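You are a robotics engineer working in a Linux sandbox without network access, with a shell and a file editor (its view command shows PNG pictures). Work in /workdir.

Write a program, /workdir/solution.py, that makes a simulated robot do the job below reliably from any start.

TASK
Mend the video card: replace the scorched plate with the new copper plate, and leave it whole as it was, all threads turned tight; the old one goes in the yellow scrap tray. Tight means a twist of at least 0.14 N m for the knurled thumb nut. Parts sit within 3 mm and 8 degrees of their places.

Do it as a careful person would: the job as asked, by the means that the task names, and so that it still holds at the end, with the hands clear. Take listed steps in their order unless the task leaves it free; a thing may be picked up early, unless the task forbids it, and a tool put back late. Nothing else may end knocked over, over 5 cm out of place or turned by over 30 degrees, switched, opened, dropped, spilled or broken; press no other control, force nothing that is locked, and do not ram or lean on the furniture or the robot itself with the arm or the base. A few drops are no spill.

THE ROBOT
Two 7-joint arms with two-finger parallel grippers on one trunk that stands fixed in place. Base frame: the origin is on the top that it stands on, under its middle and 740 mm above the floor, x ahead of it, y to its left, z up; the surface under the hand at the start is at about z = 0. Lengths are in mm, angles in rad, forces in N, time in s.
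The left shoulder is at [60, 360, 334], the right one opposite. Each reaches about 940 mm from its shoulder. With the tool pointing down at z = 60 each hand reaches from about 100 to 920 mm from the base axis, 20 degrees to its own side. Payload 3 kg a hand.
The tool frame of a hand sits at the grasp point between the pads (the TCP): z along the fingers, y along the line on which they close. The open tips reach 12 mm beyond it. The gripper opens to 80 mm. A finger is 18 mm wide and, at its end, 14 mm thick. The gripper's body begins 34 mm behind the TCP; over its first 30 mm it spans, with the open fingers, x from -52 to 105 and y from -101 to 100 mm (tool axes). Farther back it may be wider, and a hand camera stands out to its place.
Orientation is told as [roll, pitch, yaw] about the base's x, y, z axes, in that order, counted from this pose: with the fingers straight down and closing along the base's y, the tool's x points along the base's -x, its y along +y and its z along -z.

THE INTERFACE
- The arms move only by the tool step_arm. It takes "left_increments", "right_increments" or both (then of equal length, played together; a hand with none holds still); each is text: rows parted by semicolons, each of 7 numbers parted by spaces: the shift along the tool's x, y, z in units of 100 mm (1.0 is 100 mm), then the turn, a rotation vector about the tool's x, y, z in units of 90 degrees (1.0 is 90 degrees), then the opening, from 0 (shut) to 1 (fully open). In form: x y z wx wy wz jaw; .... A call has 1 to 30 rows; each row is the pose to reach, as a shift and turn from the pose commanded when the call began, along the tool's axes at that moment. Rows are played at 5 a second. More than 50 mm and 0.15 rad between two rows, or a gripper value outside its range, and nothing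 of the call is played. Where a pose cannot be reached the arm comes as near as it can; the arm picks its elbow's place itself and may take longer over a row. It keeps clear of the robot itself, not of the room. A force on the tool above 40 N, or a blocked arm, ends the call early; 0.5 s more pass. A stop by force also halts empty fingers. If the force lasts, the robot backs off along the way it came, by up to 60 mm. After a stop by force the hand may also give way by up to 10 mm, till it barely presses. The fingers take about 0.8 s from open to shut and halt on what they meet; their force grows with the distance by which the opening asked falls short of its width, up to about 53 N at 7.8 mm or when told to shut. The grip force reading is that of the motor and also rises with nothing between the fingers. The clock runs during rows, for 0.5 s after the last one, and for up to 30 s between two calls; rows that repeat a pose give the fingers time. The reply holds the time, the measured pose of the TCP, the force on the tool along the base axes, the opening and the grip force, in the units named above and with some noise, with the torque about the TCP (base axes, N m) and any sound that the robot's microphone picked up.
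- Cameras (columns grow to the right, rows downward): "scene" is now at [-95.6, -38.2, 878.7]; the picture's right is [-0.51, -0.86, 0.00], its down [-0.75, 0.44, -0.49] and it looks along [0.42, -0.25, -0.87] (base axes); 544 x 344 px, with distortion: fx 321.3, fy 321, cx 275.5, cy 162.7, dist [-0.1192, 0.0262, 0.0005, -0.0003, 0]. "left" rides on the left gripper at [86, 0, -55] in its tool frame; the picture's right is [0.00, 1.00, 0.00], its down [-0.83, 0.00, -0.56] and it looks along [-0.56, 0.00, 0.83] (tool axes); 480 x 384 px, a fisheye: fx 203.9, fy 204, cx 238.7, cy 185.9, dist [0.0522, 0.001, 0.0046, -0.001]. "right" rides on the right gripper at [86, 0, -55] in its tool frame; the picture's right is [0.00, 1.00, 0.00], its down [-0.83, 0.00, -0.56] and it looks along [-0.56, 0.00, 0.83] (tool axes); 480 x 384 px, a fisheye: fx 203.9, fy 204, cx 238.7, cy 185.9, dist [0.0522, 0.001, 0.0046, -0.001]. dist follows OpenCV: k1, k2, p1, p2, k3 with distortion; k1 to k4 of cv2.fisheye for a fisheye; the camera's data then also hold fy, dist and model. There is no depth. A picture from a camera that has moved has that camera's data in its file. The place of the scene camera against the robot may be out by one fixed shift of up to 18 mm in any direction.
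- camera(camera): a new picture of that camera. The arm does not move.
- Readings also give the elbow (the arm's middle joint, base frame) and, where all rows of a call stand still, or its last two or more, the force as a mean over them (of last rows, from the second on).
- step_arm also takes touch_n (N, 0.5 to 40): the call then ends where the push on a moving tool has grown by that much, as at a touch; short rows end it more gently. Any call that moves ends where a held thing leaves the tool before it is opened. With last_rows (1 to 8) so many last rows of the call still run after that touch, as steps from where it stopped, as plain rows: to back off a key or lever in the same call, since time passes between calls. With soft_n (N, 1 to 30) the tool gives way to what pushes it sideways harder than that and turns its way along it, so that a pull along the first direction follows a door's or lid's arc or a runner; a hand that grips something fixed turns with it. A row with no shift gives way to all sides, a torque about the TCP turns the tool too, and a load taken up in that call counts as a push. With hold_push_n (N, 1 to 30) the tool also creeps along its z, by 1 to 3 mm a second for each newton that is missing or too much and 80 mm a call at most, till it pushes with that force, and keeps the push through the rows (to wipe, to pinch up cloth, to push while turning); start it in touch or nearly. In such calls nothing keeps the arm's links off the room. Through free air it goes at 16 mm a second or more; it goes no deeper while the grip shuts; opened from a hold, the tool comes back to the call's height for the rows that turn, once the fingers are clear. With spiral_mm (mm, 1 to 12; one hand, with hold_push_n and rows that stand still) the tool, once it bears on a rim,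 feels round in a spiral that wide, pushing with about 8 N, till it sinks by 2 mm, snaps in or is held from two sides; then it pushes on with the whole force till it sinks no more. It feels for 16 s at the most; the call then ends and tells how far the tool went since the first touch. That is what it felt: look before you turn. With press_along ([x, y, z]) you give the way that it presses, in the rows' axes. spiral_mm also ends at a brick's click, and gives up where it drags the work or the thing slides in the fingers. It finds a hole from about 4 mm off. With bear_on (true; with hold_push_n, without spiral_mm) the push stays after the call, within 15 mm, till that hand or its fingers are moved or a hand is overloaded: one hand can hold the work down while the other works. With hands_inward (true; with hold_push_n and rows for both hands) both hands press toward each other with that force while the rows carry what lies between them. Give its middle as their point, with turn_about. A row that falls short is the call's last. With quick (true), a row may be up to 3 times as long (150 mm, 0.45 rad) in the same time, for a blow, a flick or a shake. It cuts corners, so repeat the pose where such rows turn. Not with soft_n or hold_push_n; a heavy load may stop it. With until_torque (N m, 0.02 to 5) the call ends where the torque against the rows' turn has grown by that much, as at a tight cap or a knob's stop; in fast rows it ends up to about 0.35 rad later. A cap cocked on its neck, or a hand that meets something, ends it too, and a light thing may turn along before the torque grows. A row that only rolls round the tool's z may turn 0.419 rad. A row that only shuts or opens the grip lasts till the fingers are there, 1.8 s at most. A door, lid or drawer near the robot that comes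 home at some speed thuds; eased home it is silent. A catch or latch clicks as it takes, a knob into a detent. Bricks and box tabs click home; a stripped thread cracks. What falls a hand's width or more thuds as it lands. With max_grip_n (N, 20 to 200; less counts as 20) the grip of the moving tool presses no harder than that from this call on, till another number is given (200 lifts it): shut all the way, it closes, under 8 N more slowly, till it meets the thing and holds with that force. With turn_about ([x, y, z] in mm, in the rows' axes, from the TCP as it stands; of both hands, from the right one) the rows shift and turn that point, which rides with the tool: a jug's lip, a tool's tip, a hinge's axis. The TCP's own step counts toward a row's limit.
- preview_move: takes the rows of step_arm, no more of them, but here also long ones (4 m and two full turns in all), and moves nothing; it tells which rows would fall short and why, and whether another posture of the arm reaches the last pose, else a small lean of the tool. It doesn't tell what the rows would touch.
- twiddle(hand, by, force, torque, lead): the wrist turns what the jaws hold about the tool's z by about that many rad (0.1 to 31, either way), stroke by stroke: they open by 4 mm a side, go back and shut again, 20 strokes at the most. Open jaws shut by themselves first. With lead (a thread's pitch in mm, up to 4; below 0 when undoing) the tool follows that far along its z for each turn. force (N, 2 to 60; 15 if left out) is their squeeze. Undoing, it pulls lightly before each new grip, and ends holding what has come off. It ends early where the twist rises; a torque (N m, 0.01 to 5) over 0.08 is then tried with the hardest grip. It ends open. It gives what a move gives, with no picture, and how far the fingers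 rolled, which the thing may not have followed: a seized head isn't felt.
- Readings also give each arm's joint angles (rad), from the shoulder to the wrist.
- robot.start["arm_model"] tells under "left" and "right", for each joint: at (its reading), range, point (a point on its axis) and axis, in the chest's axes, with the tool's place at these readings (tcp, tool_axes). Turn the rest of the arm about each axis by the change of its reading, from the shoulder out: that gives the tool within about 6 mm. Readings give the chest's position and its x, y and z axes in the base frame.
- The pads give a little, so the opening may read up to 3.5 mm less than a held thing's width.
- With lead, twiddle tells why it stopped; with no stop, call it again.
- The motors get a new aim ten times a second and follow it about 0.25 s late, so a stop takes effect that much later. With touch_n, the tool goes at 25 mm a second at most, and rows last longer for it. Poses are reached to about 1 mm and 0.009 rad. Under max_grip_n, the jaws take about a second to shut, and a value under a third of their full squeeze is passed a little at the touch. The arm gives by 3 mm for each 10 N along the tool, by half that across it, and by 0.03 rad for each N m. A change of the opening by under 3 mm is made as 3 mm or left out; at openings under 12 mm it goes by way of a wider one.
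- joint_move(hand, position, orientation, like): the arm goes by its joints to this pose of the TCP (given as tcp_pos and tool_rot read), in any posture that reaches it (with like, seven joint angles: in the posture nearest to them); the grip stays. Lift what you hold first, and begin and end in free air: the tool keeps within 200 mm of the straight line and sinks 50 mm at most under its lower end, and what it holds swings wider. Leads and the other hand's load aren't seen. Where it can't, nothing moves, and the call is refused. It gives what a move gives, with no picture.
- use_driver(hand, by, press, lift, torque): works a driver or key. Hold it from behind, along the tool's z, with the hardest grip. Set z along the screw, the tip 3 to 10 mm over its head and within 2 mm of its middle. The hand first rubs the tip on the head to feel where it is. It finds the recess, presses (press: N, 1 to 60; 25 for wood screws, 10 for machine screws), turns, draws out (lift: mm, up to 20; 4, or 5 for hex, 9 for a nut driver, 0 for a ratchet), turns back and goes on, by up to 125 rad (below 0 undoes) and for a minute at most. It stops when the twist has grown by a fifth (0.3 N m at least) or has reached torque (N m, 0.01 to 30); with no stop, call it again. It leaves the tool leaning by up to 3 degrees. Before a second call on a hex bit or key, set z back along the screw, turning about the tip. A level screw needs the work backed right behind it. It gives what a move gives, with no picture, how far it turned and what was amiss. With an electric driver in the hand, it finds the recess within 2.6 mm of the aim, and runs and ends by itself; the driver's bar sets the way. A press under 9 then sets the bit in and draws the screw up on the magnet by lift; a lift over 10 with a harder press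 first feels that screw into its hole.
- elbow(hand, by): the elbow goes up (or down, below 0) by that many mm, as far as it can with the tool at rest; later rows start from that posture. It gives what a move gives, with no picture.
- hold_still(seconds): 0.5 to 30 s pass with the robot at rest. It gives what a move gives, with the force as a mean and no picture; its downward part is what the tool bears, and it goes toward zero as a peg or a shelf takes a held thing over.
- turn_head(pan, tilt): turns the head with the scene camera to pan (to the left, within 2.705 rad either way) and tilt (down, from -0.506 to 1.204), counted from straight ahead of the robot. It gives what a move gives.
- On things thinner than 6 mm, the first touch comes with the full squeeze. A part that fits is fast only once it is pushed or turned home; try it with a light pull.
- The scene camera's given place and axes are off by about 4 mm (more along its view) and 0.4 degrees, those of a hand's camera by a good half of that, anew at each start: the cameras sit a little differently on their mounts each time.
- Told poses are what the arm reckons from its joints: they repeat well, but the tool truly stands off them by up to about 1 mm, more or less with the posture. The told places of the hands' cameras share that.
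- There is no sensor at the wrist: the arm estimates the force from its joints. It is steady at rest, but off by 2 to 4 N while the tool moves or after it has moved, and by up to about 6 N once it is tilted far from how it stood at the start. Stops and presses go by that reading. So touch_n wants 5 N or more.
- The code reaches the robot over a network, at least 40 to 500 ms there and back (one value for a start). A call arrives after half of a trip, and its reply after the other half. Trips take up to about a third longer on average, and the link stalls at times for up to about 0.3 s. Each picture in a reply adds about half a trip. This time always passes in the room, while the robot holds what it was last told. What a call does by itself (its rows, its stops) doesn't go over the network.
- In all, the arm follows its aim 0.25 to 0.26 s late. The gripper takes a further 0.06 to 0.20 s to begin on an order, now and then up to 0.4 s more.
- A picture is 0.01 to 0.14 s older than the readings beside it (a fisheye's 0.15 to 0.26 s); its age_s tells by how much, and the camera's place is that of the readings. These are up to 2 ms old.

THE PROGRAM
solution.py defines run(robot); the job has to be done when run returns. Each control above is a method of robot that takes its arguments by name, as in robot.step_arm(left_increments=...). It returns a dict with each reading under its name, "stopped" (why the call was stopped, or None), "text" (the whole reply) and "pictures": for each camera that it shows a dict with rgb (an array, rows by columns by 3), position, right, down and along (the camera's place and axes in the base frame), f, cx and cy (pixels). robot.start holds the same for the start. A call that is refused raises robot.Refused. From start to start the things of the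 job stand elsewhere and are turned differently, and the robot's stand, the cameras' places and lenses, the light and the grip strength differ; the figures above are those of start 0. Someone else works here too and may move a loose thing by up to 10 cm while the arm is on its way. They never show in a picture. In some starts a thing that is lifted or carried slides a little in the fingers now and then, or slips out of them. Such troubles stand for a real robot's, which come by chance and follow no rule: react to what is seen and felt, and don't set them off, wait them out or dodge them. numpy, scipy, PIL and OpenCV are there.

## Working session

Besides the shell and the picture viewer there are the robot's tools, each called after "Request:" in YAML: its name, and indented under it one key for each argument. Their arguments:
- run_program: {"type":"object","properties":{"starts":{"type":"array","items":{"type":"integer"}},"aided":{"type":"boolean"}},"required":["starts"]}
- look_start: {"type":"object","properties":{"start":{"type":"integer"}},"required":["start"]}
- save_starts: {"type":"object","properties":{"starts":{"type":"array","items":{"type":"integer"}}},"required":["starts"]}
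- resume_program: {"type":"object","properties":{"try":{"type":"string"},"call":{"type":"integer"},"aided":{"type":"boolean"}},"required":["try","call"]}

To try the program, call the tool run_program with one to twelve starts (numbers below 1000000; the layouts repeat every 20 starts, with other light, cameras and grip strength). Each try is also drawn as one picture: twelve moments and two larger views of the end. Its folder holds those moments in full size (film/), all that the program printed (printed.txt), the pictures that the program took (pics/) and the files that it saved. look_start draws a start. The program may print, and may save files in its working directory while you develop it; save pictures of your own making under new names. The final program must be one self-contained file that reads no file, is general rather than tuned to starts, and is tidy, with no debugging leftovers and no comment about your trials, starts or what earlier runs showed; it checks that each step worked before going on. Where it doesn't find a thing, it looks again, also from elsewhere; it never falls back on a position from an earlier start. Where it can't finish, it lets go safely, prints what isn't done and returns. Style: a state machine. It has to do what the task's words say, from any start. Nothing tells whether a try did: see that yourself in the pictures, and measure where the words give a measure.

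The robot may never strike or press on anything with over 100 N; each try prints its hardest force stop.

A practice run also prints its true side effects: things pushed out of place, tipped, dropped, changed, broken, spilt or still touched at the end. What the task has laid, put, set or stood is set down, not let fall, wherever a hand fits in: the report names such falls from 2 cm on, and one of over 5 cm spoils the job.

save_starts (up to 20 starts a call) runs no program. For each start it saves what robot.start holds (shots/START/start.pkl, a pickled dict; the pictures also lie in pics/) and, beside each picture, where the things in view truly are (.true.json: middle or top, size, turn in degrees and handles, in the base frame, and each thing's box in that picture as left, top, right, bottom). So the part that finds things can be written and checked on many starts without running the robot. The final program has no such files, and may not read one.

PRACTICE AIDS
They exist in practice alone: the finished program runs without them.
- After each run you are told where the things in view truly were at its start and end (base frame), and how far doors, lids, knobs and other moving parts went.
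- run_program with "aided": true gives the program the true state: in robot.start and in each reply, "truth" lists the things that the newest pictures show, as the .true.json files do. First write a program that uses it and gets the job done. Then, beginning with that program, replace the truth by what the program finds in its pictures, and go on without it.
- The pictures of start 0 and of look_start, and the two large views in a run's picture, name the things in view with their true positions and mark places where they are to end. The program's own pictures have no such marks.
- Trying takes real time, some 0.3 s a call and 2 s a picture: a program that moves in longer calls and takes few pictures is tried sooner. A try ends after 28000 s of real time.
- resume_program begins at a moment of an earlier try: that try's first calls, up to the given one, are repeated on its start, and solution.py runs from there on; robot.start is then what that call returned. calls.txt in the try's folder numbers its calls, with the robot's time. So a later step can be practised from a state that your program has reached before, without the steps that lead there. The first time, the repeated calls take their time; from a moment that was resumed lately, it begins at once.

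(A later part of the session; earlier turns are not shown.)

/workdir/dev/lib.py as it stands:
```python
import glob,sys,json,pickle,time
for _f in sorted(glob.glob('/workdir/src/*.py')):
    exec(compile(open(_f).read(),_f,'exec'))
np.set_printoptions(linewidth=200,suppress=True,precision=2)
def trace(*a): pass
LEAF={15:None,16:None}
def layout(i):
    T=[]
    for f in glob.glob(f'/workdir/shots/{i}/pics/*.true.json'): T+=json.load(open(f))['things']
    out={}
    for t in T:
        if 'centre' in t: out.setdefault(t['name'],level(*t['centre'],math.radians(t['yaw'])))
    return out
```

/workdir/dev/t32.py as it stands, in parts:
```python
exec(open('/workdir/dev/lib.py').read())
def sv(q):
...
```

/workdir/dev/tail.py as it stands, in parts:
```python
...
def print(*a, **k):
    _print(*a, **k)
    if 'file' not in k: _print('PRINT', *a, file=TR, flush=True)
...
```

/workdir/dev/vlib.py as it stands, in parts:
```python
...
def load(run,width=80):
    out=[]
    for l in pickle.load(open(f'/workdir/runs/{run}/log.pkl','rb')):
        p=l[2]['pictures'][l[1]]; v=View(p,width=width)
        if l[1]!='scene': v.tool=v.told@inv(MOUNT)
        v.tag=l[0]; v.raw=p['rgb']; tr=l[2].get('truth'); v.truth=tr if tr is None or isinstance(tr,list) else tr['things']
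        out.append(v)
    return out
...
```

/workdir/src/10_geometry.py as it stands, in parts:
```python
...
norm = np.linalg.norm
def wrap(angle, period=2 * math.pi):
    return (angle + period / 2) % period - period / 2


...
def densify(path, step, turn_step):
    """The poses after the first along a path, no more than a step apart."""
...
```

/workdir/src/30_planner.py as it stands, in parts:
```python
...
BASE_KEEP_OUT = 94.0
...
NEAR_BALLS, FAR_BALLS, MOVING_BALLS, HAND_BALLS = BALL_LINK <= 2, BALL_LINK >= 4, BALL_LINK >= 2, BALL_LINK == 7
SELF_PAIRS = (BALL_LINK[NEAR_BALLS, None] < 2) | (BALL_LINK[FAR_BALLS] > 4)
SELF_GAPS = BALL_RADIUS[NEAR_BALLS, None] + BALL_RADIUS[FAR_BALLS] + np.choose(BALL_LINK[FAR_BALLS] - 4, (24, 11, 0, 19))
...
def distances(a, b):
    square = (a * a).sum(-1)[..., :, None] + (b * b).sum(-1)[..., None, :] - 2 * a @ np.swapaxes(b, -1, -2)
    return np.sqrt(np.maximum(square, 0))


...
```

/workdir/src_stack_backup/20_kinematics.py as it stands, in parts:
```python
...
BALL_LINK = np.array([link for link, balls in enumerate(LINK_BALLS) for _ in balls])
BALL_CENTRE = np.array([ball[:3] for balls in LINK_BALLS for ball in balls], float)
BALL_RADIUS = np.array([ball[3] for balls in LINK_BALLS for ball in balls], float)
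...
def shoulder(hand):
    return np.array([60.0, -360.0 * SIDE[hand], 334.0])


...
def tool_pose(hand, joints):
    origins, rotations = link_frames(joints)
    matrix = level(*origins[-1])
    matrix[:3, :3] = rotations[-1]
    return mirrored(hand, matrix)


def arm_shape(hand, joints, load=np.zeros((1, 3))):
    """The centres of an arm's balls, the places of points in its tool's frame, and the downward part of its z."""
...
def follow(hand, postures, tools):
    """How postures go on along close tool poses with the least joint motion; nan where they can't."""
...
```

Request:
run_program:
  starts: [0,1,2,11,13,14,17,18]
  aided: true

```text
start 0: the program ran to its end; ended at 1189 s after 1330 calls; force stops 0; side effects: none; picture: runs/027_start0/film.png
truly, at the start (base frame, mm): copper plate middle [193.0, -496.0, 16.0], turned -67.0 degrees; wide heat sink middle [245.0, -280.0, 30.0], turned -90.0 degrees; card fan middle [245.0, -247.0, 42.0], turned -90.0 degrees; card fan middle [245.0, -313.0, 42.0], turned -90.0 degrees; fan shroud middle [245.0, -280.0, 37.0], turned -90.0 degrees; knurled thumb nut middle [245.0, -194.0, 64.0], turned -90.0 degrees; knurled thumb nut middle [245.0, -366.0, 64.0], turned -90.0 degrees; yellow scrap tray top [366.0, -568.0, 4.0], turned 90.0 degrees; video card leaflet middle [575.0, -270.0, 133.0], turned -100.0 degrees; yellow scrap tray middle [366.0, -568.0, 12.0], turned -90.0 degrees; plate holder middle [209.0, -532.0, 7.0], turned -67.0 degrees; white keycap middle [339.0, 192.0, 6.0], turned -83.0 degrees; red keycap middle [285.0, 189.0, 6.0], turned -94.0 degrees; yellow keycap middle [341.0, 241.0, 6.0], turned -84.0 degrees
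truly, at the end (base frame, mm): copper plate middle [193.0, -496.0, 16.0], turned -67.0 degrees; wide heat sink middle [245.0, -280.0, 30.0], turned -90.0 degrees; card fan middle [245.0, -247.0, 42.0], turned -90.0 degrees; card fan middle [245.0, -313.0, 42.0], turned -90.0 degrees; fan shroud middle [245.0, -280.0, 37.0], turned -90.0 degrees; knurled thumb nut middle [245.0, -194.0, 64.0], turned -90.0 degrees; knurled thumb nut middle [245.0, -366.0, 64.0], turned -90.0 degrees; yellow scrap tray top [366.0, -568.0, 4.0], turned 90.0 degrees; plate holder middle [209.0, -532.0, 7.0], turned -67.0 degrees; yellow scrap tray middle [366.0, -568.0, 12.0], turned -90.0 degrees; video card leaflet middle [575.0, -270.0, 133.0], turned -100.0 degrees
postures 59 previews 826
Traceback (most recent call last):
  File "solution.py", line 1880, in run
    try: JOB.run()
         ~~~~~~~^^
  File "solution.py", line 1466, in run
    getattr(self, state.name.lower())()
    ~~~~~~~~~~~~~~~~~~~~~~~~~~~~~~~~~^^
  File "solution.py", line 1923, in _undo
    raise SystemError
SystemError

end t1184 calls 504

start 1: the program ran to its end; ended at 1173 s after 1252 calls; force stops 0; side effects: none; picture: runs/027_start1/film.png
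truly, at the start (base frame, mm): copper plate middle [211.0, -490.0, 16.0], turned -105.0 degrees; wide heat sink middle [245.0, -280.0, 30.0], turned -90.0 degrees; card fan middle [245.0, -247.0, 42.0], turned -90.0 degrees; card fan middle [245.0, -313.0, 42.0], turned -90.0 degrees; fan shroud middle [245.0, -280.0, 37.0], turned -90.0 degrees; knurled thumb nut middle [245.0, -194.0, 64.0], turned -90.0 degrees; knurled thumb nut middle [245.0, -366.0, 64.0], turned -90.0 degrees; yellow scrap tray top [366.0, -568.0, 4.0], turned 90.0 degrees; video card leaflet middle [540.0, -227.0, 133.0], turned -98.0 degrees; yellow scrap tray middle [366.0, -568.0, 12.0], turned -90.0 degrees; plate holder middle [201.0, -527.0, 7.0], turned -105.0 degrees; white keycap middle [339.0, 192.0, 6.0], turned -83.0 degrees; red keycap middle [285.0, 189.0, 6.0], turned -94.0 degrees; yellow keycap middle [341.0, 241.0, 6.0], turned -84.0 degrees
truly, at the end (base frame, mm): copper plate middle [211.0, -490.0, 16.0], turned -105.0 degrees; wide heat sink middle [245.0, -280.0, 30.0], turned -90.0 degrees; card fan middle [245.0, -247.0, 42.0], turned -90.0 degrees; card fan middle [245.0, -313.0, 42.0], turned -90.0 degrees; fan shroud middle [245.0, -280.0, 37.0], turned -90.0 degrees; knurled thumb nut middle [245.0, -194.0, 64.0], turned -90.0 degrees; knurled thumb nut middle [245.0, -366.0, 64.0], turned -90.0 degrees; yellow scrap tray top [366.0, -568.0, 4.0], turned 90.0 degrees; plate holder middle [201.0, -527.0, 7.0], turned -105.0 degrees; yellow scrap tray middle [366.0, -568.0, 12.0], turned -90.0 degrees; video card leaflet middle [540.0, -227.0, 133.0], turned -98.0 degrees
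postures 51 previews 714
Traceback (most recent call last):
  File "solution.py", line 1880, in run
    try: JOB.run()
         ~~~~~~~^^
  File "solution.py", line 1466, in run
    getattr(self, state.name.lower())()
    ~~~~~~~~~~~~~~~~~~~~~~~~~~~~~~~~~^^
  File "solution.py", line 1923, in _undo
    raise SystemError
SystemError

end t1168 calls 538

start 2: the program ran to its end; ended at 1169 s after 1342 calls; force stops 0; side effects: none; picture: runs/027_start2/film.png
truly, at the start (base frame, mm): copper plate middle [218.0, -487.0, 16.0], turned -87.0 degrees; wide heat sink middle [245.0, -280.0, 30.0], turned -90.0 degrees; card fan middle [245.0, -247.0, 42.0], turned -90.0 degrees; card fan middle [245.0, -313.0, 42.0], turned -90.0 degrees; fan shroud middle [245.0, -280.0, 37.0], turned -90.0 degrees; knurled thumb nut middle [245.0, -194.0, 64.0], turned -90.0 degrees; knurled thumb nut middle [245.0, -366.0, 64.0], turned -90.0 degrees; yellow scrap tray top [366.0, -568.0, 4.0], turned 90.0 degrees; yellow scrap tray middle [366.0, -568.0, 12.0], turned -90.0 degrees; video card leaflet middle [576.0, -216.0, 133.0], turned -107.0 degrees; plate holder middle [219.0, -526.0, 7.0], turned -87.0 degrees
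truly, at the end (base frame, mm): copper plate middle [218.0, -487.0, 16.0], turned -87.0 degrees; wide heat sink middle [245.0, -280.0, 30.0], turned -90.0 degrees; card fan middle [245.0, -247.0, 42.0], turned -90.0 degrees; card fan middle [245.0, -313.0, 42.0], turned -90.0 degrees; fan shroud middle [245.0, -280.0, 37.0], turned -90.0 degrees; knurled thumb nut middle [245.0, -194.0, 64.0], turned -90.0 degrees; knurled thumb nut middle [245.0, -366.0, 64.0], turned -90.0 degrees; yellow scrap tray top [366.0, -568.0, 4.0], turned 90.0 degrees; plate holder middle [219.0, -526.0, 7.0], turned -87.0 degrees; yellow scrap tray middle [366.0, -568.0, 12.0], turned -90.0 degrees; video card leaflet middle [576.0, -216.0, 133.0], turned -107.0 degrees
postures 57 previews 798
Traceback (most recent call last):
  File "solution.py", line 1880, in run
    try: JOB.run()
         ~~~~~~~^^
  File "solution.py", line 1466, in run
    getattr(self, state.name.lower())()
    ~~~~~~~~~~~~~~~~~~~~~~~~~~~~~~~~~^^
  File "solution.py", line 1923, in _undo
    raise SystemError
SystemError

end t1165 calls 544

start 11: the program ran to its end; ended at 1101 s after 1577 calls; force stops 0; side effects: none; picture: runs/027_start11/film.png
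truly, at the start (base frame, mm): copper plate middle [142.0, -541.0, 16.0], turned -72.0 degrees; wide heat sink middle [245.0, -380.0, 30.0], turned -90.0 degrees; card fan middle [245.0, -347.0, 42.0], turned -90.0 degrees; card fan middle [245.0, -413.0, 42.0], turned -90.0 degrees; fan shroud middle [245.0, -380.0, 37.0], turned -90.0 degrees; knurled thumb nut middle [245.0, -294.0, 64.0], turned -90.0 degrees; knurled thumb nut middle [245.0, -466.0, 64.0], turned -90.0 degrees; yellow scrap tray top [366.0, -668.0, 4.0], turned 90.0 degrees; video card leaflet middle [530.0, -334.0, 133.0], turned -79.0 degrees; yellow scrap tray middle [366.0, -668.0, 12.0], turned -90.0 degrees; white keycap middle [339.0, 92.0, 6.0], turned -83.0 degrees; plate holder middle [154.0, -578.0, 7.0], turned -72.0 degrees; yellow keycap middle [341.0, 141.0, 6.0], turned -84.0 degrees; red keycap middle [285.0, 89.0, 6.0], turned -94.0 degrees
truly, at the end (base frame, mm): copper plate middle [142.0, -541.0, 16.0], turned -72.0 degrees; wide heat sink middle [245.0, -380.0, 30.0], turned -90.0 degrees; card fan middle [245.0, -347.0, 42.0], turned -90.0 degrees; card fan middle [245.0, -413.0, 42.0], turned -90.0 degrees; fan shroud middle [245.0, -380.0, 37.0], turned -90.0 degrees; knurled thumb nut middle [245.0, -294.0, 64.0], turned -90.0 degrees; knurled thumb nut middle [245.0, -466.0, 64.0], turned -90.0 degrees; plate holder middle [154.0, -578.0, 7.0], turned -72.0 degrees; yellow scrap tray middle [366.0, -668.0, 12.0], turned -90.0 degrees; video card leaflet middle [530.0, -334.0, 133.0], turned -79.0 degrees
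postures 64 previews 896
Traceback (most recent call last):
  File "solution.py", line 1880, in run
    try: JOB.run()
         ~~~~~~~^^
  File "solution.py", line 1466, in run
    getattr(self, state.name.lower())()
    ~~~~~~~~~~~~~~~~~~~~~~~~~~~~~~~~~^^
  File "solution.py", line 1923, in _undo
    raise SystemError
SystemError

end t1100 calls 681

start 13: the program ran to its end; ended at 1015 s after 1428 calls; force stops 0; side effects: none; picture: runs/027_start13/film.png
truly, at the start (base frame, mm): copper plate middle [145.0, -585.0, 16.0], turned -118.0 degrees; wide heat sink middle [245.0, -380.0, 30.0], turned -90.0 degrees; card fan middle [245.0, -347.0, 42.0], turned -90.0 degrees; card fan middle [245.0, -413.0, 42.0], turned -90.0 degrees; fan shroud middle [245.0, -380.0, 37.0], turned -90.0 degrees; knurled thumb nut middle [245.0, -294.0, 64.0], turned -90.0 degrees; knurled thumb nut middle [245.0, -466.0, 64.0], turned -90.0 degrees; yellow scrap tray top [366.0, -668.0, 4.0], turned 90.0 degrees; video card leaflet middle [442.0, -350.0, 133.0], turned -76.0 degrees; white keycap middle [339.0, 92.0, 6.0], turned -83.0 degrees; yellow keycap middle [341.0, 141.0, 6.0], turned -84.0 degrees; yellow scrap tray middle [366.0, -668.0, 12.0], turned -90.0 degrees; red keycap middle [285.0, 89.0, 6.0], turned -94.0 degrees; keypad leaflet middle [559.0, 320.0, 133.0], turned -90.0 degrees; teal keycap middle [339.0, 194.0, 6.0], turned -77.0 degrees
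truly, at the end (base frame, mm): wide heat sink middle [245.0, -380.0, 30.0], turned -90.0 degrees; card fan middle [245.0, -347.0, 42.0], turned -90.0 degrees; card fan middle [245.0, -413.0, 42.0], turned -90.0 degrees; fan shroud middle [245.0, -380.0, 37.0], turned -90.0 degrees; knurled thumb nut middle [245.0, -294.0, 64.0], turned -90.0 degrees; knurled thumb nut middle [245.0, -466.0, 64.0], turned -90.0 degrees; yellow scrap tray top [366.0, -668.0, 4.0], turned 90.0 degrees; video card leaflet middle [442.0, -350.0, 133.0], turned -76.0 degrees; red keycap middle [285.0, 89.0, 6.0], turned -94.0 degrees; green keycap middle [235.0, 90.0, 6.0], turned -4.0 degrees; white keycap middle [339.0, 92.0, 6.0], turned -83.0 degrees; plate holder middle [127.0, -620.0, 7.0], turned -118.0 degrees; orange keycap middle [287.0, 142.0, 6.0], turned -4.0 degrees; yellow keycap middle [341.0, 141.0, 6.0], turned -84.0 degrees; purple keycap middle [232.0, 145.0, 6.0], turned -90.0 degrees; yellow scrap tray middle [366.0, -668.0, 12.0], turned -90.0 degrees
postures 57 previews 798
Traceback (most recent call last):
  File "solution.py", line 1880, in run
    try: JOB.run()
         ~~~~~~~^^
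  File "solution.py", line 1466, in run
    getattr(self, state.name.lower())()
    ~~~~~~~~~~~~~~~~~~~~~~~~~~~~~~~~~^^
  File "solution.py", line 1923, in _undo
    raise SystemError
SystemError

end t1014 calls 630

start 14: the program ran to its end; ended at 1056 s after 1626 calls; force stops 0; side effects: none; picture: runs/027_start14/film.png
truly, at the start (base frame, mm): copper plate middle [145.0, -593.0, 16.0], turned -66.0 degrees; wide heat sink middle [245.0, -380.0, 30.0], turned -90.0 degrees; card fan middle [245.0, -347.0, 42.0], turned -90.0 degrees; card fan middle [245.0, -413.0, 42.0], turned -90.0 degrees; fan shroud middle [245.0, -380.0, 37.0], turned -90.0 degrees; knurled thumb nut middle [245.0, -294.0, 64.0], turned -90.0 degrees; knurled thumb nut middle [245.0, -466.0, 64.0], turned -90.0 degrees; yellow scrap tray top [366.0, -668.0, 4.0], turned 90.0 degrees; plate holder middle [161.0, -629.0, 7.0], turned -66.0 degrees; video card leaflet middle [528.0, -292.0, 133.0], turned -73.0 degrees; yellow scrap tray middle [366.0, -668.0, 12.0], turned -90.0 degrees; white keycap middle [339.0, 92.0, 6.0], turned -83.0 degrees
truly, at the end (base frame, mm): copper plate middle [145.0, -593.0, 16.0], turned -66.0 degrees; wide heat sink middle [245.0, -380.0, 30.0], turned -90.0 degrees; card fan middle [245.0, -347.0, 42.0], turned -90.0 degrees; card fan middle [245.0, -413.0, 42.0], turned -90.0 degrees; fan shroud middle [245.0, -380.0, 37.0], turned -90.0 degrees; knurled thumb nut middle [245.0, -294.0, 64.0], turned -90.0 degrees; knurled thumb nut middle [245.0, -466.0, 64.0], turned -90.0 degrees; yellow scrap tray top [366.0, -668.0, 4.0], turned 90.0 degrees; plate holder middle [161.0, -629.0, 7.0], turned -66.0 degrees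; yellow scrap tray middle [366.0, -668.0, 12.0], turned -90.0 degrees
postures 69 previews 966
Traceback (most recent call last):
  File "solution.py", line 1880, in run
    try: JOB.run()
         ~~~~~~~^^
  File "solution.py", line 1466, in run
    getattr(self, state.name.lower())()
    ~~~~~~~~~~~~~~~~~~~~~~~~~~~~~~~~~^^
  File "solution.py", line 1923, in _undo
    raise SystemError
SystemError

end t1055 calls 660

start 17: the program ran to its end; ended at 1068 s after 1435 calls; force stops 0; side effects: none; picture: runs/027_start17/film.png
truly, at the start (base frame, mm): copper plate middle [117.0, -570.0, 16.0], turned -70.0 degrees; wide heat sink middle [245.0, -380.0, 30.0], turned -90.0 degrees; card fan middle [245.0, -347.0, 42.0], turned -90.0 degrees; card fan middle [245.0, -413.0, 42.0], turned -90.0 degrees; fan shroud middle [245.0, -380.0, 37.0], turned -90.0 degrees; knurled thumb nut middle [245.0, -294.0, 64.0], turned -90.0 degrees; knurled thumb nut middle [245.0, -466.0, 64.0], turned -90.0 degrees; yellow scrap tray top [366.0, -668.0, 4.0], turned 90.0 degrees; video card leaflet middle [476.0, -349.0, 133.0], turned -101.0 degrees; yellow scrap tray middle [366.0, -668.0, 12.0], turned -90.0 degrees; keypad leaflet middle [559.0, 320.0, 133.0], turned -90.0 degrees; white keycap middle [339.0, 92.0, 6.0], turned -83.0 degrees; yellow keycap middle [341.0, 140.0, 6.0], turned -84.0 degrees; plate holder middle [130.0, -607.0, 7.0], turned -70.0 degrees; teal keycap middle [339.0, 194.0, 6.0], turned -77.0 degrees; red keycap middle [285.0, 89.0, 6.0], turned -94.0 degrees
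truly, at the end (base frame, mm): wide heat sink middle [245.0, -380.0, 30.0], turned -90.0 degrees; card fan middle [245.0, -347.0, 42.0], turned -90.0 degrees; card fan middle [245.0, -413.0, 42.0], turned -90.0 degrees; fan shroud middle [245.0, -380.0, 37.0], turned -90.0 degrees; knurled thumb nut middle [245.0, -294.0, 64.0], turned -90.0 degrees; knurled thumb nut middle [245.0, -466.0, 64.0], turned -90.0 degrees; yellow scrap tray top [366.0, -668.0, 4.0], turned 90.0 degrees; video card leaflet middle [476.0, -349.0, 133.0], turned -101.0 degrees; plate holder middle [130.0, -607.0, 7.0], turned -70.0 degrees; yellow scrap tray middle [366.0, -668.0, 12.0], turned -90.0 degrees; red keycap middle [285.0, 89.0, 6.0], turned -94.0 degrees; green keycap middle [235.0, 90.0, 6.0], turned -4.0 degrees; white keycap middle [339.0, 92.0, 6.0], turned -83.0 degrees
postures 57 previews 798
Traceback (most recent call last):
  File "solution.py", line 1880, in run
    try: JOB.run()
         ~~~~~~~^^
  File "solution.py", line 1466, in run
    getattr(self, state.name.lower())()
    ~~~~~~~~~~~~~~~~~~~~~~~~~~~~~~~~~^^
  File "solution.py", line 1923, in _undo
    raise SystemError
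SystemError

end t1066 calls 637

start 18: the program ran to its end; ended at 1051 s after 1376 calls; force stops 0; side effects: none; picture: runs/027_start18/film.png
truly, at the start (base frame, mm): copper plate middle [179.0, -531.0, 16.0], turned -99.0 degrees; wide heat sink middle [245.0, -330.0, 30.0], turned -90.0 degrees; card fan middle [245.0, -297.0, 42.0], turned -90.0 degrees; card fan middle [245.0, -363.0, 42.0], turned -90.0 degrees; fan shroud middle [245.0, -330.0, 37.0], turned -90.0 degrees; knurled thumb nut middle [245.0, -244.0, 64.0], turned -90.0 degrees; knurled thumb nut middle [245.0, -416.0, 64.0], turned -90.0 degrees; yellow scrap tray top [366.0, -618.0, 4.0], turned 90.0 degrees; video card leaflet middle [457.0, -316.0, 133.0], turned -77.0 degrees; yellow scrap tray middle [366.0, -618.0, 12.0], turned -90.0 degrees
truly, at the end (base frame, mm): copper plate middle [179.0, -531.0, 16.0], turned -99.0 degrees; wide heat sink middle [245.0, -330.0, 30.0], turned -90.0 degrees; card fan middle [245.0, -297.0, 42.0], turned -90.0 degrees; card fan middle [245.0, -363.0, 42.0], turned -90.0 degrees; fan shroud middle [245.0, -330.0, 37.0], turned -90.0 degrees; knurled thumb nut middle [245.0, -244.0, 64.0], turned -90.0 degrees; knurled thumb nut middle [245.0, -416.0, 64.0], turned -90.0 degrees; yellow scrap tray top [366.0, -618.0, 4.0], turned 90.0 degrees; video card leaflet middle [457.0, -316.0, 133.0], turned -77.0 degrees; plate holder middle [173.0, -570.0, 7.0], turned -99.0 degrees; yellow scrap tray middle [366.0, -618.0, 12.0], turned -90.0 degrees; red keycap middle [285.0, 139.0, 6.0], turned -94.0 degrees; green keycap middle [235.0, 140.0, 6.0], turned -4.0 degrees; white keycap middle [339.0, 142.0, 6.0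], turned -83.0 degrees
postures 55 previews 770
Traceback (most recent call last):
  File "solution.py", line 1880, in run
    try: JOB.run()
         ~~~~~~~^^
  File "solution.py", line 1466, in run
    getattr(self, state.name.lower())()
    ~~~~~~~~~~~~~~~~~~~~~~~~~~~~~~~~~^^
  File "solution.py", line 1923, in _undo
    raise SystemError
SystemError

end t1050 calls 606
```

```bash
cd /workdir; cat > dev/g1.py <<'EOF'
exec(open('/workdir/dev/lib.py').read())
import re,collections
D=[]
for f in sorted(glob.glob('/workdir/runs/027_start*/own.pkl')): D+=pickle.load(open(f,'rb'))
print(len(D), collections.Counter(d['hand'] for d in D))
C=collections.Counter(); out=[]
for d in D:
    m=re.search(r'\(row (\d+): (.*?); short by ([\d.]+) mm and ([\d.]+) rad',d['text'])
    d['k']=int(m.group(1))-1 if m else None; d['why']=m.group(2) if m else 'ok'; d['short']=float(m.group(3)) if m else 0
    C[re.sub(r'[\d.]+','#',d['why'])]+=1
print(C)
for d in D[::700]: print(d['text'][:600])
t0=time.time()
for d in D:
    lead=densify([d['aim'],d['tools'][0],d['tools'][1]],25,0.15)
    c=follow(d['hand'],[d['q']],lead+list(d['tools'][2:]))[0]
    d['lead']=c[:len(lead)]; d['c']=c[len(lead):]
print(time.time()-t0)
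pickle.dump(D,open('/workdir/tmp/own.pkl','wb'))
EOF
OMP_NUM_THREADS=1 python3 dev/g1.py
```

```text
6566 Counter({'right': 6566})
Counter({"the arm would meet the robot's body": 4584, 'joint #, # at its end (# is at the shoulder)': 808, 'joint # at its end (# is at the shoulder)': 546, 'ok': 514, "the arm can't take that pose from this posture": 78, 'joint #, #, # at its end (# is at the shoulder)': 33, 'joint #, #, #, # at its end (# is at the shoulder)': 2, 'joint #, #, #, #, # at its end (# is at the shoulder)': 1})
right hand would fall short: row 22, 23, 24, 25, 26, 27, 28, 29, 30 (row 22: the arm would meet the robot's body; short by 6.0 mm and 0.0 rad; no clear posture reaches the last pose from here; it does with the tool turned by [0.244, 0.401, 0.227] rad about the base axes)
right hand would fall short: row 2, 3, 4, 5, 6, 7, 8, 9, 10, 11, 12, 13, 14, 15, 16, 17, 18, 19, 20, 21, 22, 23, 24, 25, 26, 27, 28, 29, 30 (row 2: joint 5, 7 at its end (1 is at the shoulder); short by 62.0 mm and 0.0 rad; no clear posture reaches the last pose from here)
right hand would fall short: row 30 (row 30: the arm would meet the robot's body; short by 4.0 mm and 0.0 rad; no clear posture reaches the last pose from here; it does with the tool turned by [0.07, 0.244, 0.052] rad about the base axes)
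right hand would fall short: row 2, 3, 4, 5, 6, 7, 8, 9, 10, 11, 12, 13, 14, 15, 16, 17, 18, 19, 20, 21, 22, 23, 24, 25, 26, 27, 28, 29, 30 (row 2: the arm would meet the robot's body; short by 42.0 mm and 0.0 rad; no clear posture reaches the last pose from here; it does with the tool turned by [-0.14, 0.506, 0.0] rad about the base axes)
right hand would fall short: row 16, 17, 18, 19, 20, 21, 22, 23, 24, 25, 26, 27, 28, 29, 30 (row 16: the arm would meet the robot's body; short by 5.0 mm and 0.0 rad; no clear posture reaches the last pose from here)
right hand would fall short: row 17, 18, 19, 20, 21, 22, 23, 24, 25, 26, 27, 28, 29, 30 (row 17: the arm would meet the robot's body; short by 6.0 mm and 0.0 rad; no clear posture reaches the last pose from here)
right hand would fall short: row 14, 15, 16, 17, 18, 19, 20, 21, 22, 23, 24, 25, 26, 27, 28, 29, 30 (row 14: the arm would meet the robot's body; short by 5.0 mm and 0.0 rad; no clear posture reaches the last pose from here)
right hand would fall short: row 14, 15, 16, 17, 18, 19, 20, 21, 22, 23, 24, 25, 26, 27, 28, 29, 30 (row 14: the arm would meet the robot's body; short by 3.0 mm and 0.0 rad; no clear posture reaches the last pose from here)
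right hand would fall short: row 12, 13, 14, 15, 16, 17, 18, 19, 20, 21, 22, 23, 24, 25, 26, 27, 28, 29, 30 (row 12: the arm would meet the robot's body; short by 4.0 mm and 0.0 rad; no clear posture reaches the last pose from here)
right hand would fall short: row 22, 23, 24, 25, 26, 27, 28, 29, 30 (row 22: the arm would meet the robot's body; short by 6.0 mm and 0.0 rad; no clear posture reaches the last pose from here; it does with the tool turned by [0.244, 0.105, -0.017] rad about the base axes)
68.24134373664856
```

```bash
cd /workdir; cat > dev/g2.py <<'EOF'
exec(open('/workdir/dev/lib.py').read())
import collections
D=pickle.load(open('/workdir/tmp/own.pkl','rb'))
B=[];G=[];PAR=[]
for d in D:
    k=d['k']; c=d['c']
    if np.isnan(d['lead']).any(): continue
    if d['why']=='ok': G.append(c); continue
    if k<4 or d['short']>8: continue
    x=k-2-d['short']/3
    if x<0: continue
    i=int(x)
    G.append(c[:i+1])
    if 'body' in d['why'] and not np.isnan(c[i+1]).any():
        B.append(c[i]+(x-i)*(c[i+1]-c[i])); PAR.append((234-3*x,*d['par']))
G=np.concatenate(G); G=G[~np.isnan(G).any(1)]; B=np.array(B); PAR=np.array(PAR)
pickle.dump((B,G,PAR),open('/workdir/tmp/own2.pkl','wb'))
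print(len(B),len(G))
def terms(Q):
    balls=arm_shape('right',Q)[0]
    col=np.maximum(norm(balls[...,:2]-shoulder('right')[:2],axis=-1)-BASE_KEEP_OUT,balls[...,2]-190)-BALL_RADIUS
    col=np.where(MOVING_BALLS,col,999)
    own=distances(balls[:,NEAR_BALLS],balls[:,FAR_BALLS])-SELF_GAPS; own[:,~SELF_PAIRS]=999
    return col,own
col,own=terms(B); s=np.minimum(col.min(1),own.min((1,2)))
print('slack at boundary pct',np.percentile(s,[1,5,25,50,75,95,99]))
key=[('col',int(col[i].argmin())) if col[i].min()<own[i].min() else ('own',)+tuple(int(x) for x in np.unravel_index(own[i].argmin(),own[i].shape)) for i in range(len(B))]
for k,n in collections.Counter(key).most_common(25):
    m=np.array([x==k for x in key])
    nm='L%d%s'%(BALL_LINK[k[1]],BALL_CENTRE[k[1]]) if k[0]=='col' else 'L%d%s - L%d%s'%(BALL_LINK[NEAR_BALLS][k[1]],BALL_CENTRE[NEAR_BALLS][k[1]],BALL_LINK[FAR_BALLS][k[2]],BALL_CENTRE[FAR_BALLS][k[2]])
    print(k[0],nm,n,np.percentile(s[m],[5,25,50,75,95]))
# level tool, by yaw
for lo in np.arange(-math.pi,math.pi-0.01,math.pi/8):
    m=(np.abs(PAR[:,4])<0.03)&(PAR[:,5]==0)&(np.abs(wrap(PAR[:,2]-lo))<0.1)
    for zl,zh in ((20,31),(39,41),(67,69)):
        mm=m&(PAR[:,3]>zl)&(PAR[:,3]<zh)
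        if mm.sum(): print('turn %.2f z%d n%d'%(lo,zl,mm.sum()),np.percentile(PAR[mm,0],[0,25,50,75,100]),end=' | ')
    print()
EOF
OMP_NUM_THREADS=1 python3 dev/g2.py
```

```text
4291 81244
slack at boundary pct [-40.95 -21.09   0.26   5.52   8.96  12.85  18.29]
col L7[ 87.   0. -63.] 722 [-1.4   3.77  6.99  9.54 12.91]
col L7[  0. -72. -65.] 711 [-0.04  4.51  7.31  9.67 12.26]
col L7[  0.  72. -65.] 647 [-1.45  4.26  7.96  9.96 12.5 ]
col L7[  0. -72. -82.] 505 [-1.61  3.48  6.24  8.89 13.05]
col L7[  0.  72. -82.] 463 [-4.17  1.57  5.78  8.5  11.09]
own L0[  0. -80.   0.] - L5[88. 35.  0.] 290 [-30.02  -8.98  -0.7    2.35   9.81]
own L0[  0. -80.   0.] - L4[  0.  90. -55.] 261 [-50.18 -22.29  -9.95   0.14   6.61]
own L1[ 0.  0. 80.] - L5[88. 35.  0.] 240 [-35.38 -18.5   -5.44  -1.15   3.61]
own L1[ 0.  0. 80.] - L4[  0.  90. -55.] 189 [-48.64 -20.23 -11.29   0.44   7.83]
col L5[ 88. -10.   0.] 168 [-10.48  -1.47   8.45  14.01  17.26]
col L4[ 0. 80.  0.] 28 [-17.89 -12.6   -5.91   4.96  23.53]
own L1[ 0.  0. 80.] - L5[0. 0. 0.] 17 [18.35 18.92 19.59 20.12 21.74]
col L7[   0.    0. -130.] 13 [ 2.84  4.51  8.23 12.33 22.61]
own L0[   0.    0. -120.] - L4[ 0. 80.  0.] 10 [-27.89 -17.52 -15.45 -13.92 -11.87]
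own L0[  0. -80.   0.] - L5[0. 0. 0.] 6 [18.53 18.7  19.17 19.46 21.92]
own L0[  0. -80.   0.] - L5[45. 15.  0.] 6 [10.4  12.7  15.56 16.64 16.94]
own L1[ 0.  0. 30.] - L5[88. 35.  0.] 4 [-0.93  0.96  2.68  3.81  4.31]
own L0[  0. -30.   0.] - L4[  0.  90. -55.] 3 [-12.5  -10.39  -7.76  -5.05  -2.89]
own L0[  0. -30.   0.] - L5[88. 35.  0.] 3 [0.05 3.1  6.91 7.99 8.85]
col L5[88. 35.  0.] 1 [27.24 27.24 27.24 27.24 27.24]
own L0[  0. -10. -60.] - L4[ 0. 80.  0.] 1 [-6.37 -6.37 -6.37 -6.37 -6.37]
own L1[ 0.  0. 30.] - L4[  0.  90. -55.] 1 [-5.1 -5.1 -5.1 -5.1 -5.1]
own L0[  0. -10. -60.] - L5[88. 35.  0.] 1 [11.36 11.36 11.36 11.36 11.36]
own L0[  0. -80.   0.] - L5[ 88. -10.   0.] 1 [3.6 3.6 3.6 3.6 3.6]
turn -3.14 z20 n4 [156.   156.   156.   156.25 157.  ] | turn -3.14 z39 n3 [156.  156.  156.  156.5 157. ] | turn -3.14 z67 n3 [156.  156.  156.  156.5 157. ] | 
turn -2.75 z20 n3 [156.  156.5 157.  157.  157. ] | turn -2.75 z39 n2 [156.  156.5 157.  157.5 158. ] | turn -2.75 z67 n2 [158.   158.25 158.5  158.75 159.  ] | 
turn -2.36 z20 n2 [174.  175.5 177.  178.5 180. ] | turn -2.36 z39 n3 [173. 173. 173. 176. 179.] | turn -2.36 z67 n1 [166. 166. 166. 166. 166.] | 
turn -1.96 z20 n5 [194. 195. 197. 199. 204.] | turn -1.96 z39 n1 [202. 202. 202. 202. 202.] | turn -1.96 z67 n5 [189. 195. 197. 197. 200.] | 
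turn -1.57 z20 n14 [193.   200.25 202.   204.   206.  ] | turn -1.57 z39 n15 [196. 200. 202. 203. 234.] | turn -1.57 z67 n9 [195. 196. 201. 201. 204.] | 
turn -1.18 z20 n12 [188.   194.   196.5  198.25 202.  ] | turn -1.18 z39 n4 [184.   191.5  195.5  198.75 204.  ] | turn -1.18 z67 n9 [188. 190. 192. 193. 201.] | 
turn -0.79 z20 n3 [166.  169.5 173.  174.5 176. ] | turn -0.79 z39 n2 [174.   174.75 175.5  176.25 177.  ] | turn -0.79 z67 n5 [165. 174. 174. 177. 177.] | 
turn -0.39 z20 n15 [196.  199.5 203.  205.  208. ] | turn -0.39 z39 n3 [204.  205.5 207.  207.  207. ] | turn -0.39 z67 n8 [200.   202.   203.5  205.25 208.  ] | 
turn 0.00 z20 n9 [206. 209. 210. 211. 213.] | turn 0.00 z39 n10 [206. 208. 210. 211. 213.] | turn 0.00 z67 n20 [201.   204.   207.5  210.25 215.  ] | 
turn 0.39 z20 n7 [187.  192.5 195.  199.  204. ] | turn 0.39 z39 n1 [201. 201. 201. 201. 201.] | turn 0.39 z67 n3 [195.  196.  197.  200.5 204. ] | 
turn 0.79 z20 n2 [165.   166.25 167.5  168.75 170.  ] | turn 0.79 z67 n1 [176. 176. 176. 176. 176.] | 
turn 1.18 z20 n15 [187.  191.5 197.  198.5 202. ] | turn 1.18 z39 n8 [192.   196.75 198.   200.25 227.  ] | turn 1.18 z67 n7 [193.  195.5 197.  200.  204. ] | 
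turn 1.57 z20 n16 [195.  202.  205.5 207.  232. ] | turn 1.57 z39 n14 [198.   200.25 204.   206.75 208.  ] | turn 1.57 z67 n16 [197.  202.5 204.  206.  207. ] | 
turn 1.96 z20 n6 [186.   188.75 193.5  196.75 197.  ] | turn 1.96 z39 n15 [183.  192.5 194.  198.  203. ] | turn 1.96 z67 n12 [186. 189. 196. 199. 200.] | 
turn 2.36 z20 n3 [156.  156.5 157.  159.5 162. ] | turn 2.36 z39 n2 [156. 156. 156. 156. 156.] | turn 2.36 z67 n4 [161.   161.75 166.5  173.   179.  ] | 
turn 2.75 z20 n7 [156.  156.5 157.  158.5 159. ] | turn 2.75 z39 n2 [156. 156. 156. 156. 156.] | turn 2.75 z67 n3 [156.  156.5 157.  158.  159. ] | 
```

```bash
cd /workdir; python3 -c "import matplotlib; print(matplotlib.__version__)"; cat > dev/g3.py <<'EOF'
exec(open('/workdir/dev/lib.py').read())
B,G,PAR=pickle.load(open('/workdir/tmp/own2.pkl','rb'))
balls=arm_shape('right',B)[0]; S=shoulder('right')
col=norm(balls[...,:2]-S[:2],axis=-1)-BALL_RADIUS
h=np.flatnonzero(HAND_BALLS)
k=h[col[:,h].argmin(1)]; i=np.arange(len(B)); c=balls[i,k]-S*(1,1,0); d=col[i,k]
az=np.arctan2(c[:,1],c[:,0])
for name,m in (('ends',np.abs(BALL_CENTRE[k,1])==72),('cam',BALL_CENTRE[k,0]==87)):
  m=m&(d<125)
  print(name)
  for zl in (75,85,95,105,115,130,145,160,175):
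    zh=zl+(10 if zl<115 else 15)
    row=[]
    for a in np.arange(-1.6,1.21,0.2):
        mm=m&(c[:,2]>zl)&(c[:,2]<=zh)&(np.abs(az-a)<0.1)
        row.append('%3.0f/%-2d'%(np.median(d[mm]),min(99,mm.sum())) if mm.sum() else '   .  ')
    print('z%3d'%zl,*row)
  print('    ',*['%5.1f '%a for a in np.arange(-1.6,1.21,0.2)])
EOF
OMP_NUM_THREADS=1 python3 dev/g3.py
```

```text
ends
z 75    .    88/1     .      .    98/2  100/7  100/4  106/1  105/1     .   103/3     .      .      .      .  
z 85  90/4   92/5   93/17  94/19  96/10  98/53 100/55 101/54 103/71 104/68 104/52 105/25 105/8  107/4     .  
z 95  88/2   92/4   93/12  94/12  97/15  98/40 100/57 101/73 102/69 104/62 105/41 105/28 104/11 104/3     .  
z105  90/3   89/12  92/20  95/30  96/26  97/51  99/71 101/76 102/98 104/67 105/47 105/26 105/20 103/2     .  
z115  84/3   89/9   92/15  93/21  95/27  97/39  99/60 101/62 102/72 103/45 104/44 105/26 105/7  107/5     .  
z130  90/1   93/5   93/16  95/18  96/28  98/40  99/54 101/82 102/65 104/66 104/46 105/26 105/13 108/3     .  
z145  97/2   90/9   94/17  94/26  97/23  97/31  98/39 100/51 101/57 103/43 104/40 104/20 105/15 104/3     .  
z160    .    93/3   92/5   94/5   96/3  100/6   99/12 101/15 101/20 102/12 103/10 106/6  105/9  112/1     .  
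z175    .      .      .   111/2     .   107/3   97/4   98/9  100/9  101/7  102/9  103/3  104/1     .      .  
      -1.6   -1.4   -1.2   -1.0   -0.8   -0.6   -0.4   -0.2   -0.0    0.2    0.4    0.6    0.8    1.0    1.2 
cam
z 75  90/1  109/2   91/1     .    98/4   99/5  100/3  103/4  104/2  110/1  107/2  106/5     .      .      .  
z 85    .    90/1   95/1   94/4   98/11 100/8  101/26 102/15 104/12 105/12 107/10 106/6  104/4     .      .  
z 95  86/1   93/1   95/2   94/6   96/9   99/20 100/19 101/20 103/21 104/20 105/12 105/13 102/7     .      .  
z105    .    90/1   94/4   95/4   97/6   97/10 100/15 101/22 101/19 103/13 103/14 106/7  104/4  108/1  101/1 
z115 101/2   94/3   94/9   93/7   96/6   98/17 100/16 100/27 102/21 103/26 104/16 104/7  106/6  103/1     .  
z130    .    92/2   93/8   97/6   96/12  98/16 101/25 101/18 103/15 102/15 106/13 105/6  107/4  107/1  108/1 
z145 101/1   91/1   89/1  100/2   94/4   98/4   94/3   97/6  112/13 105/3  111/2     .   107/2  102/2     .  
z160    .   120/1     .    99/1     .   100/4   91/7   92/5   98/2  110/5     .    92/1     .      .    92/1 
z175    .      .    69/1     .      .      .      .    74/1   95/1  101/1  117/1     .      .      .      .  
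      -1.6   -1.4   -1.2   -1.0   -0.8   -0.6   -0.4   -0.2   -0.0    0.2    0.4    0.6    0.8    1.0    1.2 Traceback (most recent call last):
  File "<string>", line 1, in <module>
    import matplotlib; print(matplotlib.__version__)
    ^^^^^^^^^^^^^^^^^
ModuleNotFoundError: No module named 'matplotlib'
```

```bash
cd /workdir; cat > dev/g4.py <<'EOF'
exec(open('/workdir/dev/lib.py').read())
B,G,PAR=pickle.load(open('/workdir/tmp/own2.pkl','rb'))
balls=arm_shape('right',B)[0]; S=shoulder('right')
col=norm(balls[...,:2]-S[:2],axis=-1)-BALL_RADIUS
h=np.flatnonzero(HAND_BALLS)
k=h[col[:,h].argmin(1)]; i=np.arange(len(B)); c=balls[i,k]-S*(1,1,0); d=col[i,k]
az=np.arctan2(c[:,1],c[:,0])
res=d-(95+7*np.cos(az)+7*np.sin(az))
m=(np.abs(res)<12)
print(m.sum(),np.percentile(res[m],[1,5,25,50,75,95,99]))
for a in np.arange(-2.8,2.9,0.4):
    mm=m&(np.abs(B[:,0]-a)<0.2)
    if mm.sum()>3: print('q1 %.1f'%a,mm.sum(),np.percentile(res[mm],[5,25,50,75,95]))
for kk in h:
    mm=m&(k==kk)
    if mm.sum()>3: print(BALL_CENTRE[kk],mm.sum(),np.percentile(res[mm],[5,25,50,75,95]))
# direction in the tool frame
T=np.array([tool_pose('right',q) for q in B]); toward=-c*(1,1,0)/norm(c[:,:2],axis=-1,keepdims=True)
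loc=np.einsum('nij,ni->nj',T[:,:3,:3],toward); phi=np.arctan2(loc[:,1],loc[:,0])
for a in np.arange(-3.0,3.1,0.25):
    mm=m&(np.abs(wrap(phi-a))<0.125)
    print('phi %.2f'%a,*['%5.1f/%-3d'%(np.median(res[x]),x.sum()) if x.sum() else '    .    ' for x in [mm&(np.abs(loc[:,2]-e)<0.075) for e in np.arange(-0.6,0.61,0.15)]])
EOF
OMP_NUM_THREADS=1 python3 dev/g4.py
```

```text
3871 [-7.   -3.26 -0.83  0.61  2.18  6.18 10.  ]
q1 -2.8 101 [-3.59 -0.8   0.57  1.43  4.91]
q1 -2.4 208 [-5.27 -0.73  0.48  1.92  6.15]
q1 -2.0 189 [-3.13 -0.95  0.38  2.07  5.97]
q1 -1.6 268 [-3.66 -1.35  0.12  1.94  5.34]
q1 -1.2 339 [-3.18 -1.27  0.44  2.35  5.28]
q1 -0.8 327 [-3.06 -0.69  0.83  2.18  4.75]
q1 -0.4 382 [-3.49 -0.64  0.77  2.25  7.45]
q1 -0.0 414 [-3.05 -0.19  1.06  2.42  7.36]
q1 0.4 372 [-3.22 -0.53  0.52  1.72  6.84]
q1 0.8 284 [-3.03 -0.5   0.55  1.85  6.17]
q1 1.2 238 [-3.02 -0.63  0.52  2.64  7.3 ]
q1 1.6 187 [-2.95 -1.43  0.21  2.4   6.9 ]
q1 2.0 233 [-3.2  -1.29  0.26  2.52  5.49]
q1 2.4 193 [-3.01 -1.01  0.67  2.08  4.87]
q1 2.8 136 [-2.64 -0.13  1.15  2.49  6.03]
[   0.    0. -130.] 279 [-2.58  0.63  4.82  7.57 10.79]
[ 87.   0. -63.] 781 [-3.61 -0.81  1.07  2.55  3.99]
[  0. -72. -82.] 607 [-3.04 -1.88 -0.12  1.45  8.  ]
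[  0. -72. -65.] 758 [-2.83 -0.47  1.14  2.47  4.27]
[  0.  72. -82.] 617 [-6.52 -1.28  0.09  0.98  2.84]
[  0.  72. -65.] 829 [-1.77 -0.33  0.53  1.67  3.77]
phi -3.00     .         .       7.9/2     4.6/57    5.3/50   -2.0/2       .         .         .    
phi -2.75     .         .       6.9/12    5.5/53    3.8/37   -2.3/6       .         .         .    
phi -2.50     .         .      11.3/2     4.9/32    0.6/26    0.2/11      .         .         .    
phi -2.25     .         .       1.8/8     0.7/41    1.3/43    2.5/14      .         .         .    
phi -2.00     .         .      -0.7/3    -1.0/45    0.8/97    2.7/21      .         .         .    
phi -1.75     .         .         .      -2.8/13   -1.8/181   0.9/31      .         .         .    
phi -1.50     .         .         .         .      -1.7/214   1.0/48      .         .         .    
phi -1.25     .         .         .      -1.4/1     1.2/146   3.1/96    5.0/4       .         .    
phi -1.00     .         .         .      -0.3/4     1.6/78    3.2/53    5.5/3       .         .    
phi -0.75     .         .       4.0/3     3.8/3     1.8/56    1.3/42    0.5/6    -2.5/2       .    
phi -0.50     .       5.1/1     4.6/2     3.3/4     2.9/71    1.2/43    0.2/14   -2.4/6       .    
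phi -0.25     .         .       1.8/3     1.9/13    1.4/58    0.1/41   -0.9/28   -4.3/12    5.5/2  
phi 0.00     .         .       0.9/3     2.2/14    0.7/51   -1.0/46   -1.5/24   -3.5/12      .    
phi 0.25     .         .       4.0/1     3.1/14    2.7/51    1.4/32   -0.4/22   -1.7/11      .    
phi 0.50     .         .       0.1/2     0.4/13    3.4/50   -0.2/31    0.1/13   -1.5/12      .    
phi 0.75     .         .       2.5/2    -2.6/6     0.6/63    1.6/38   -0.3/11    5.8/7     6.4/3  
phi 1.00     .         .         .      -0.6/6     1.0/88    2.6/74    5.9/2     5.8/5       .    
phi 1.25     .         .         .       1.6/2     0.0/147   1.1/74    1.9/1     6.6/1       .    
phi 1.50     .         .         .         .       0.4/250   0.0/32      .         .         .    
phi 1.75     .         .         .       0.1/2     0.2/201   1.3/29      .         .         .    
phi 2.00     .         .         .      -0.1/47    0.2/129   2.4/18      .         .         .    
phi 2.25     .         .       1.8/3    -2.3/35   -0.0/58    2.1/16      .         .         .    
phi 2.50     .         .      -2.0/4    -3.5/23   -2.3/27   -0.6/12    0.0/1       .         .    
phi 2.75     .         .      -1.2/10   -1.4/44   -4.5/35   -3.3/7       .         .         .    
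phi 3.00     .         .       4.2/7     0.6/52    5.9/40      .         .         .         .    
```

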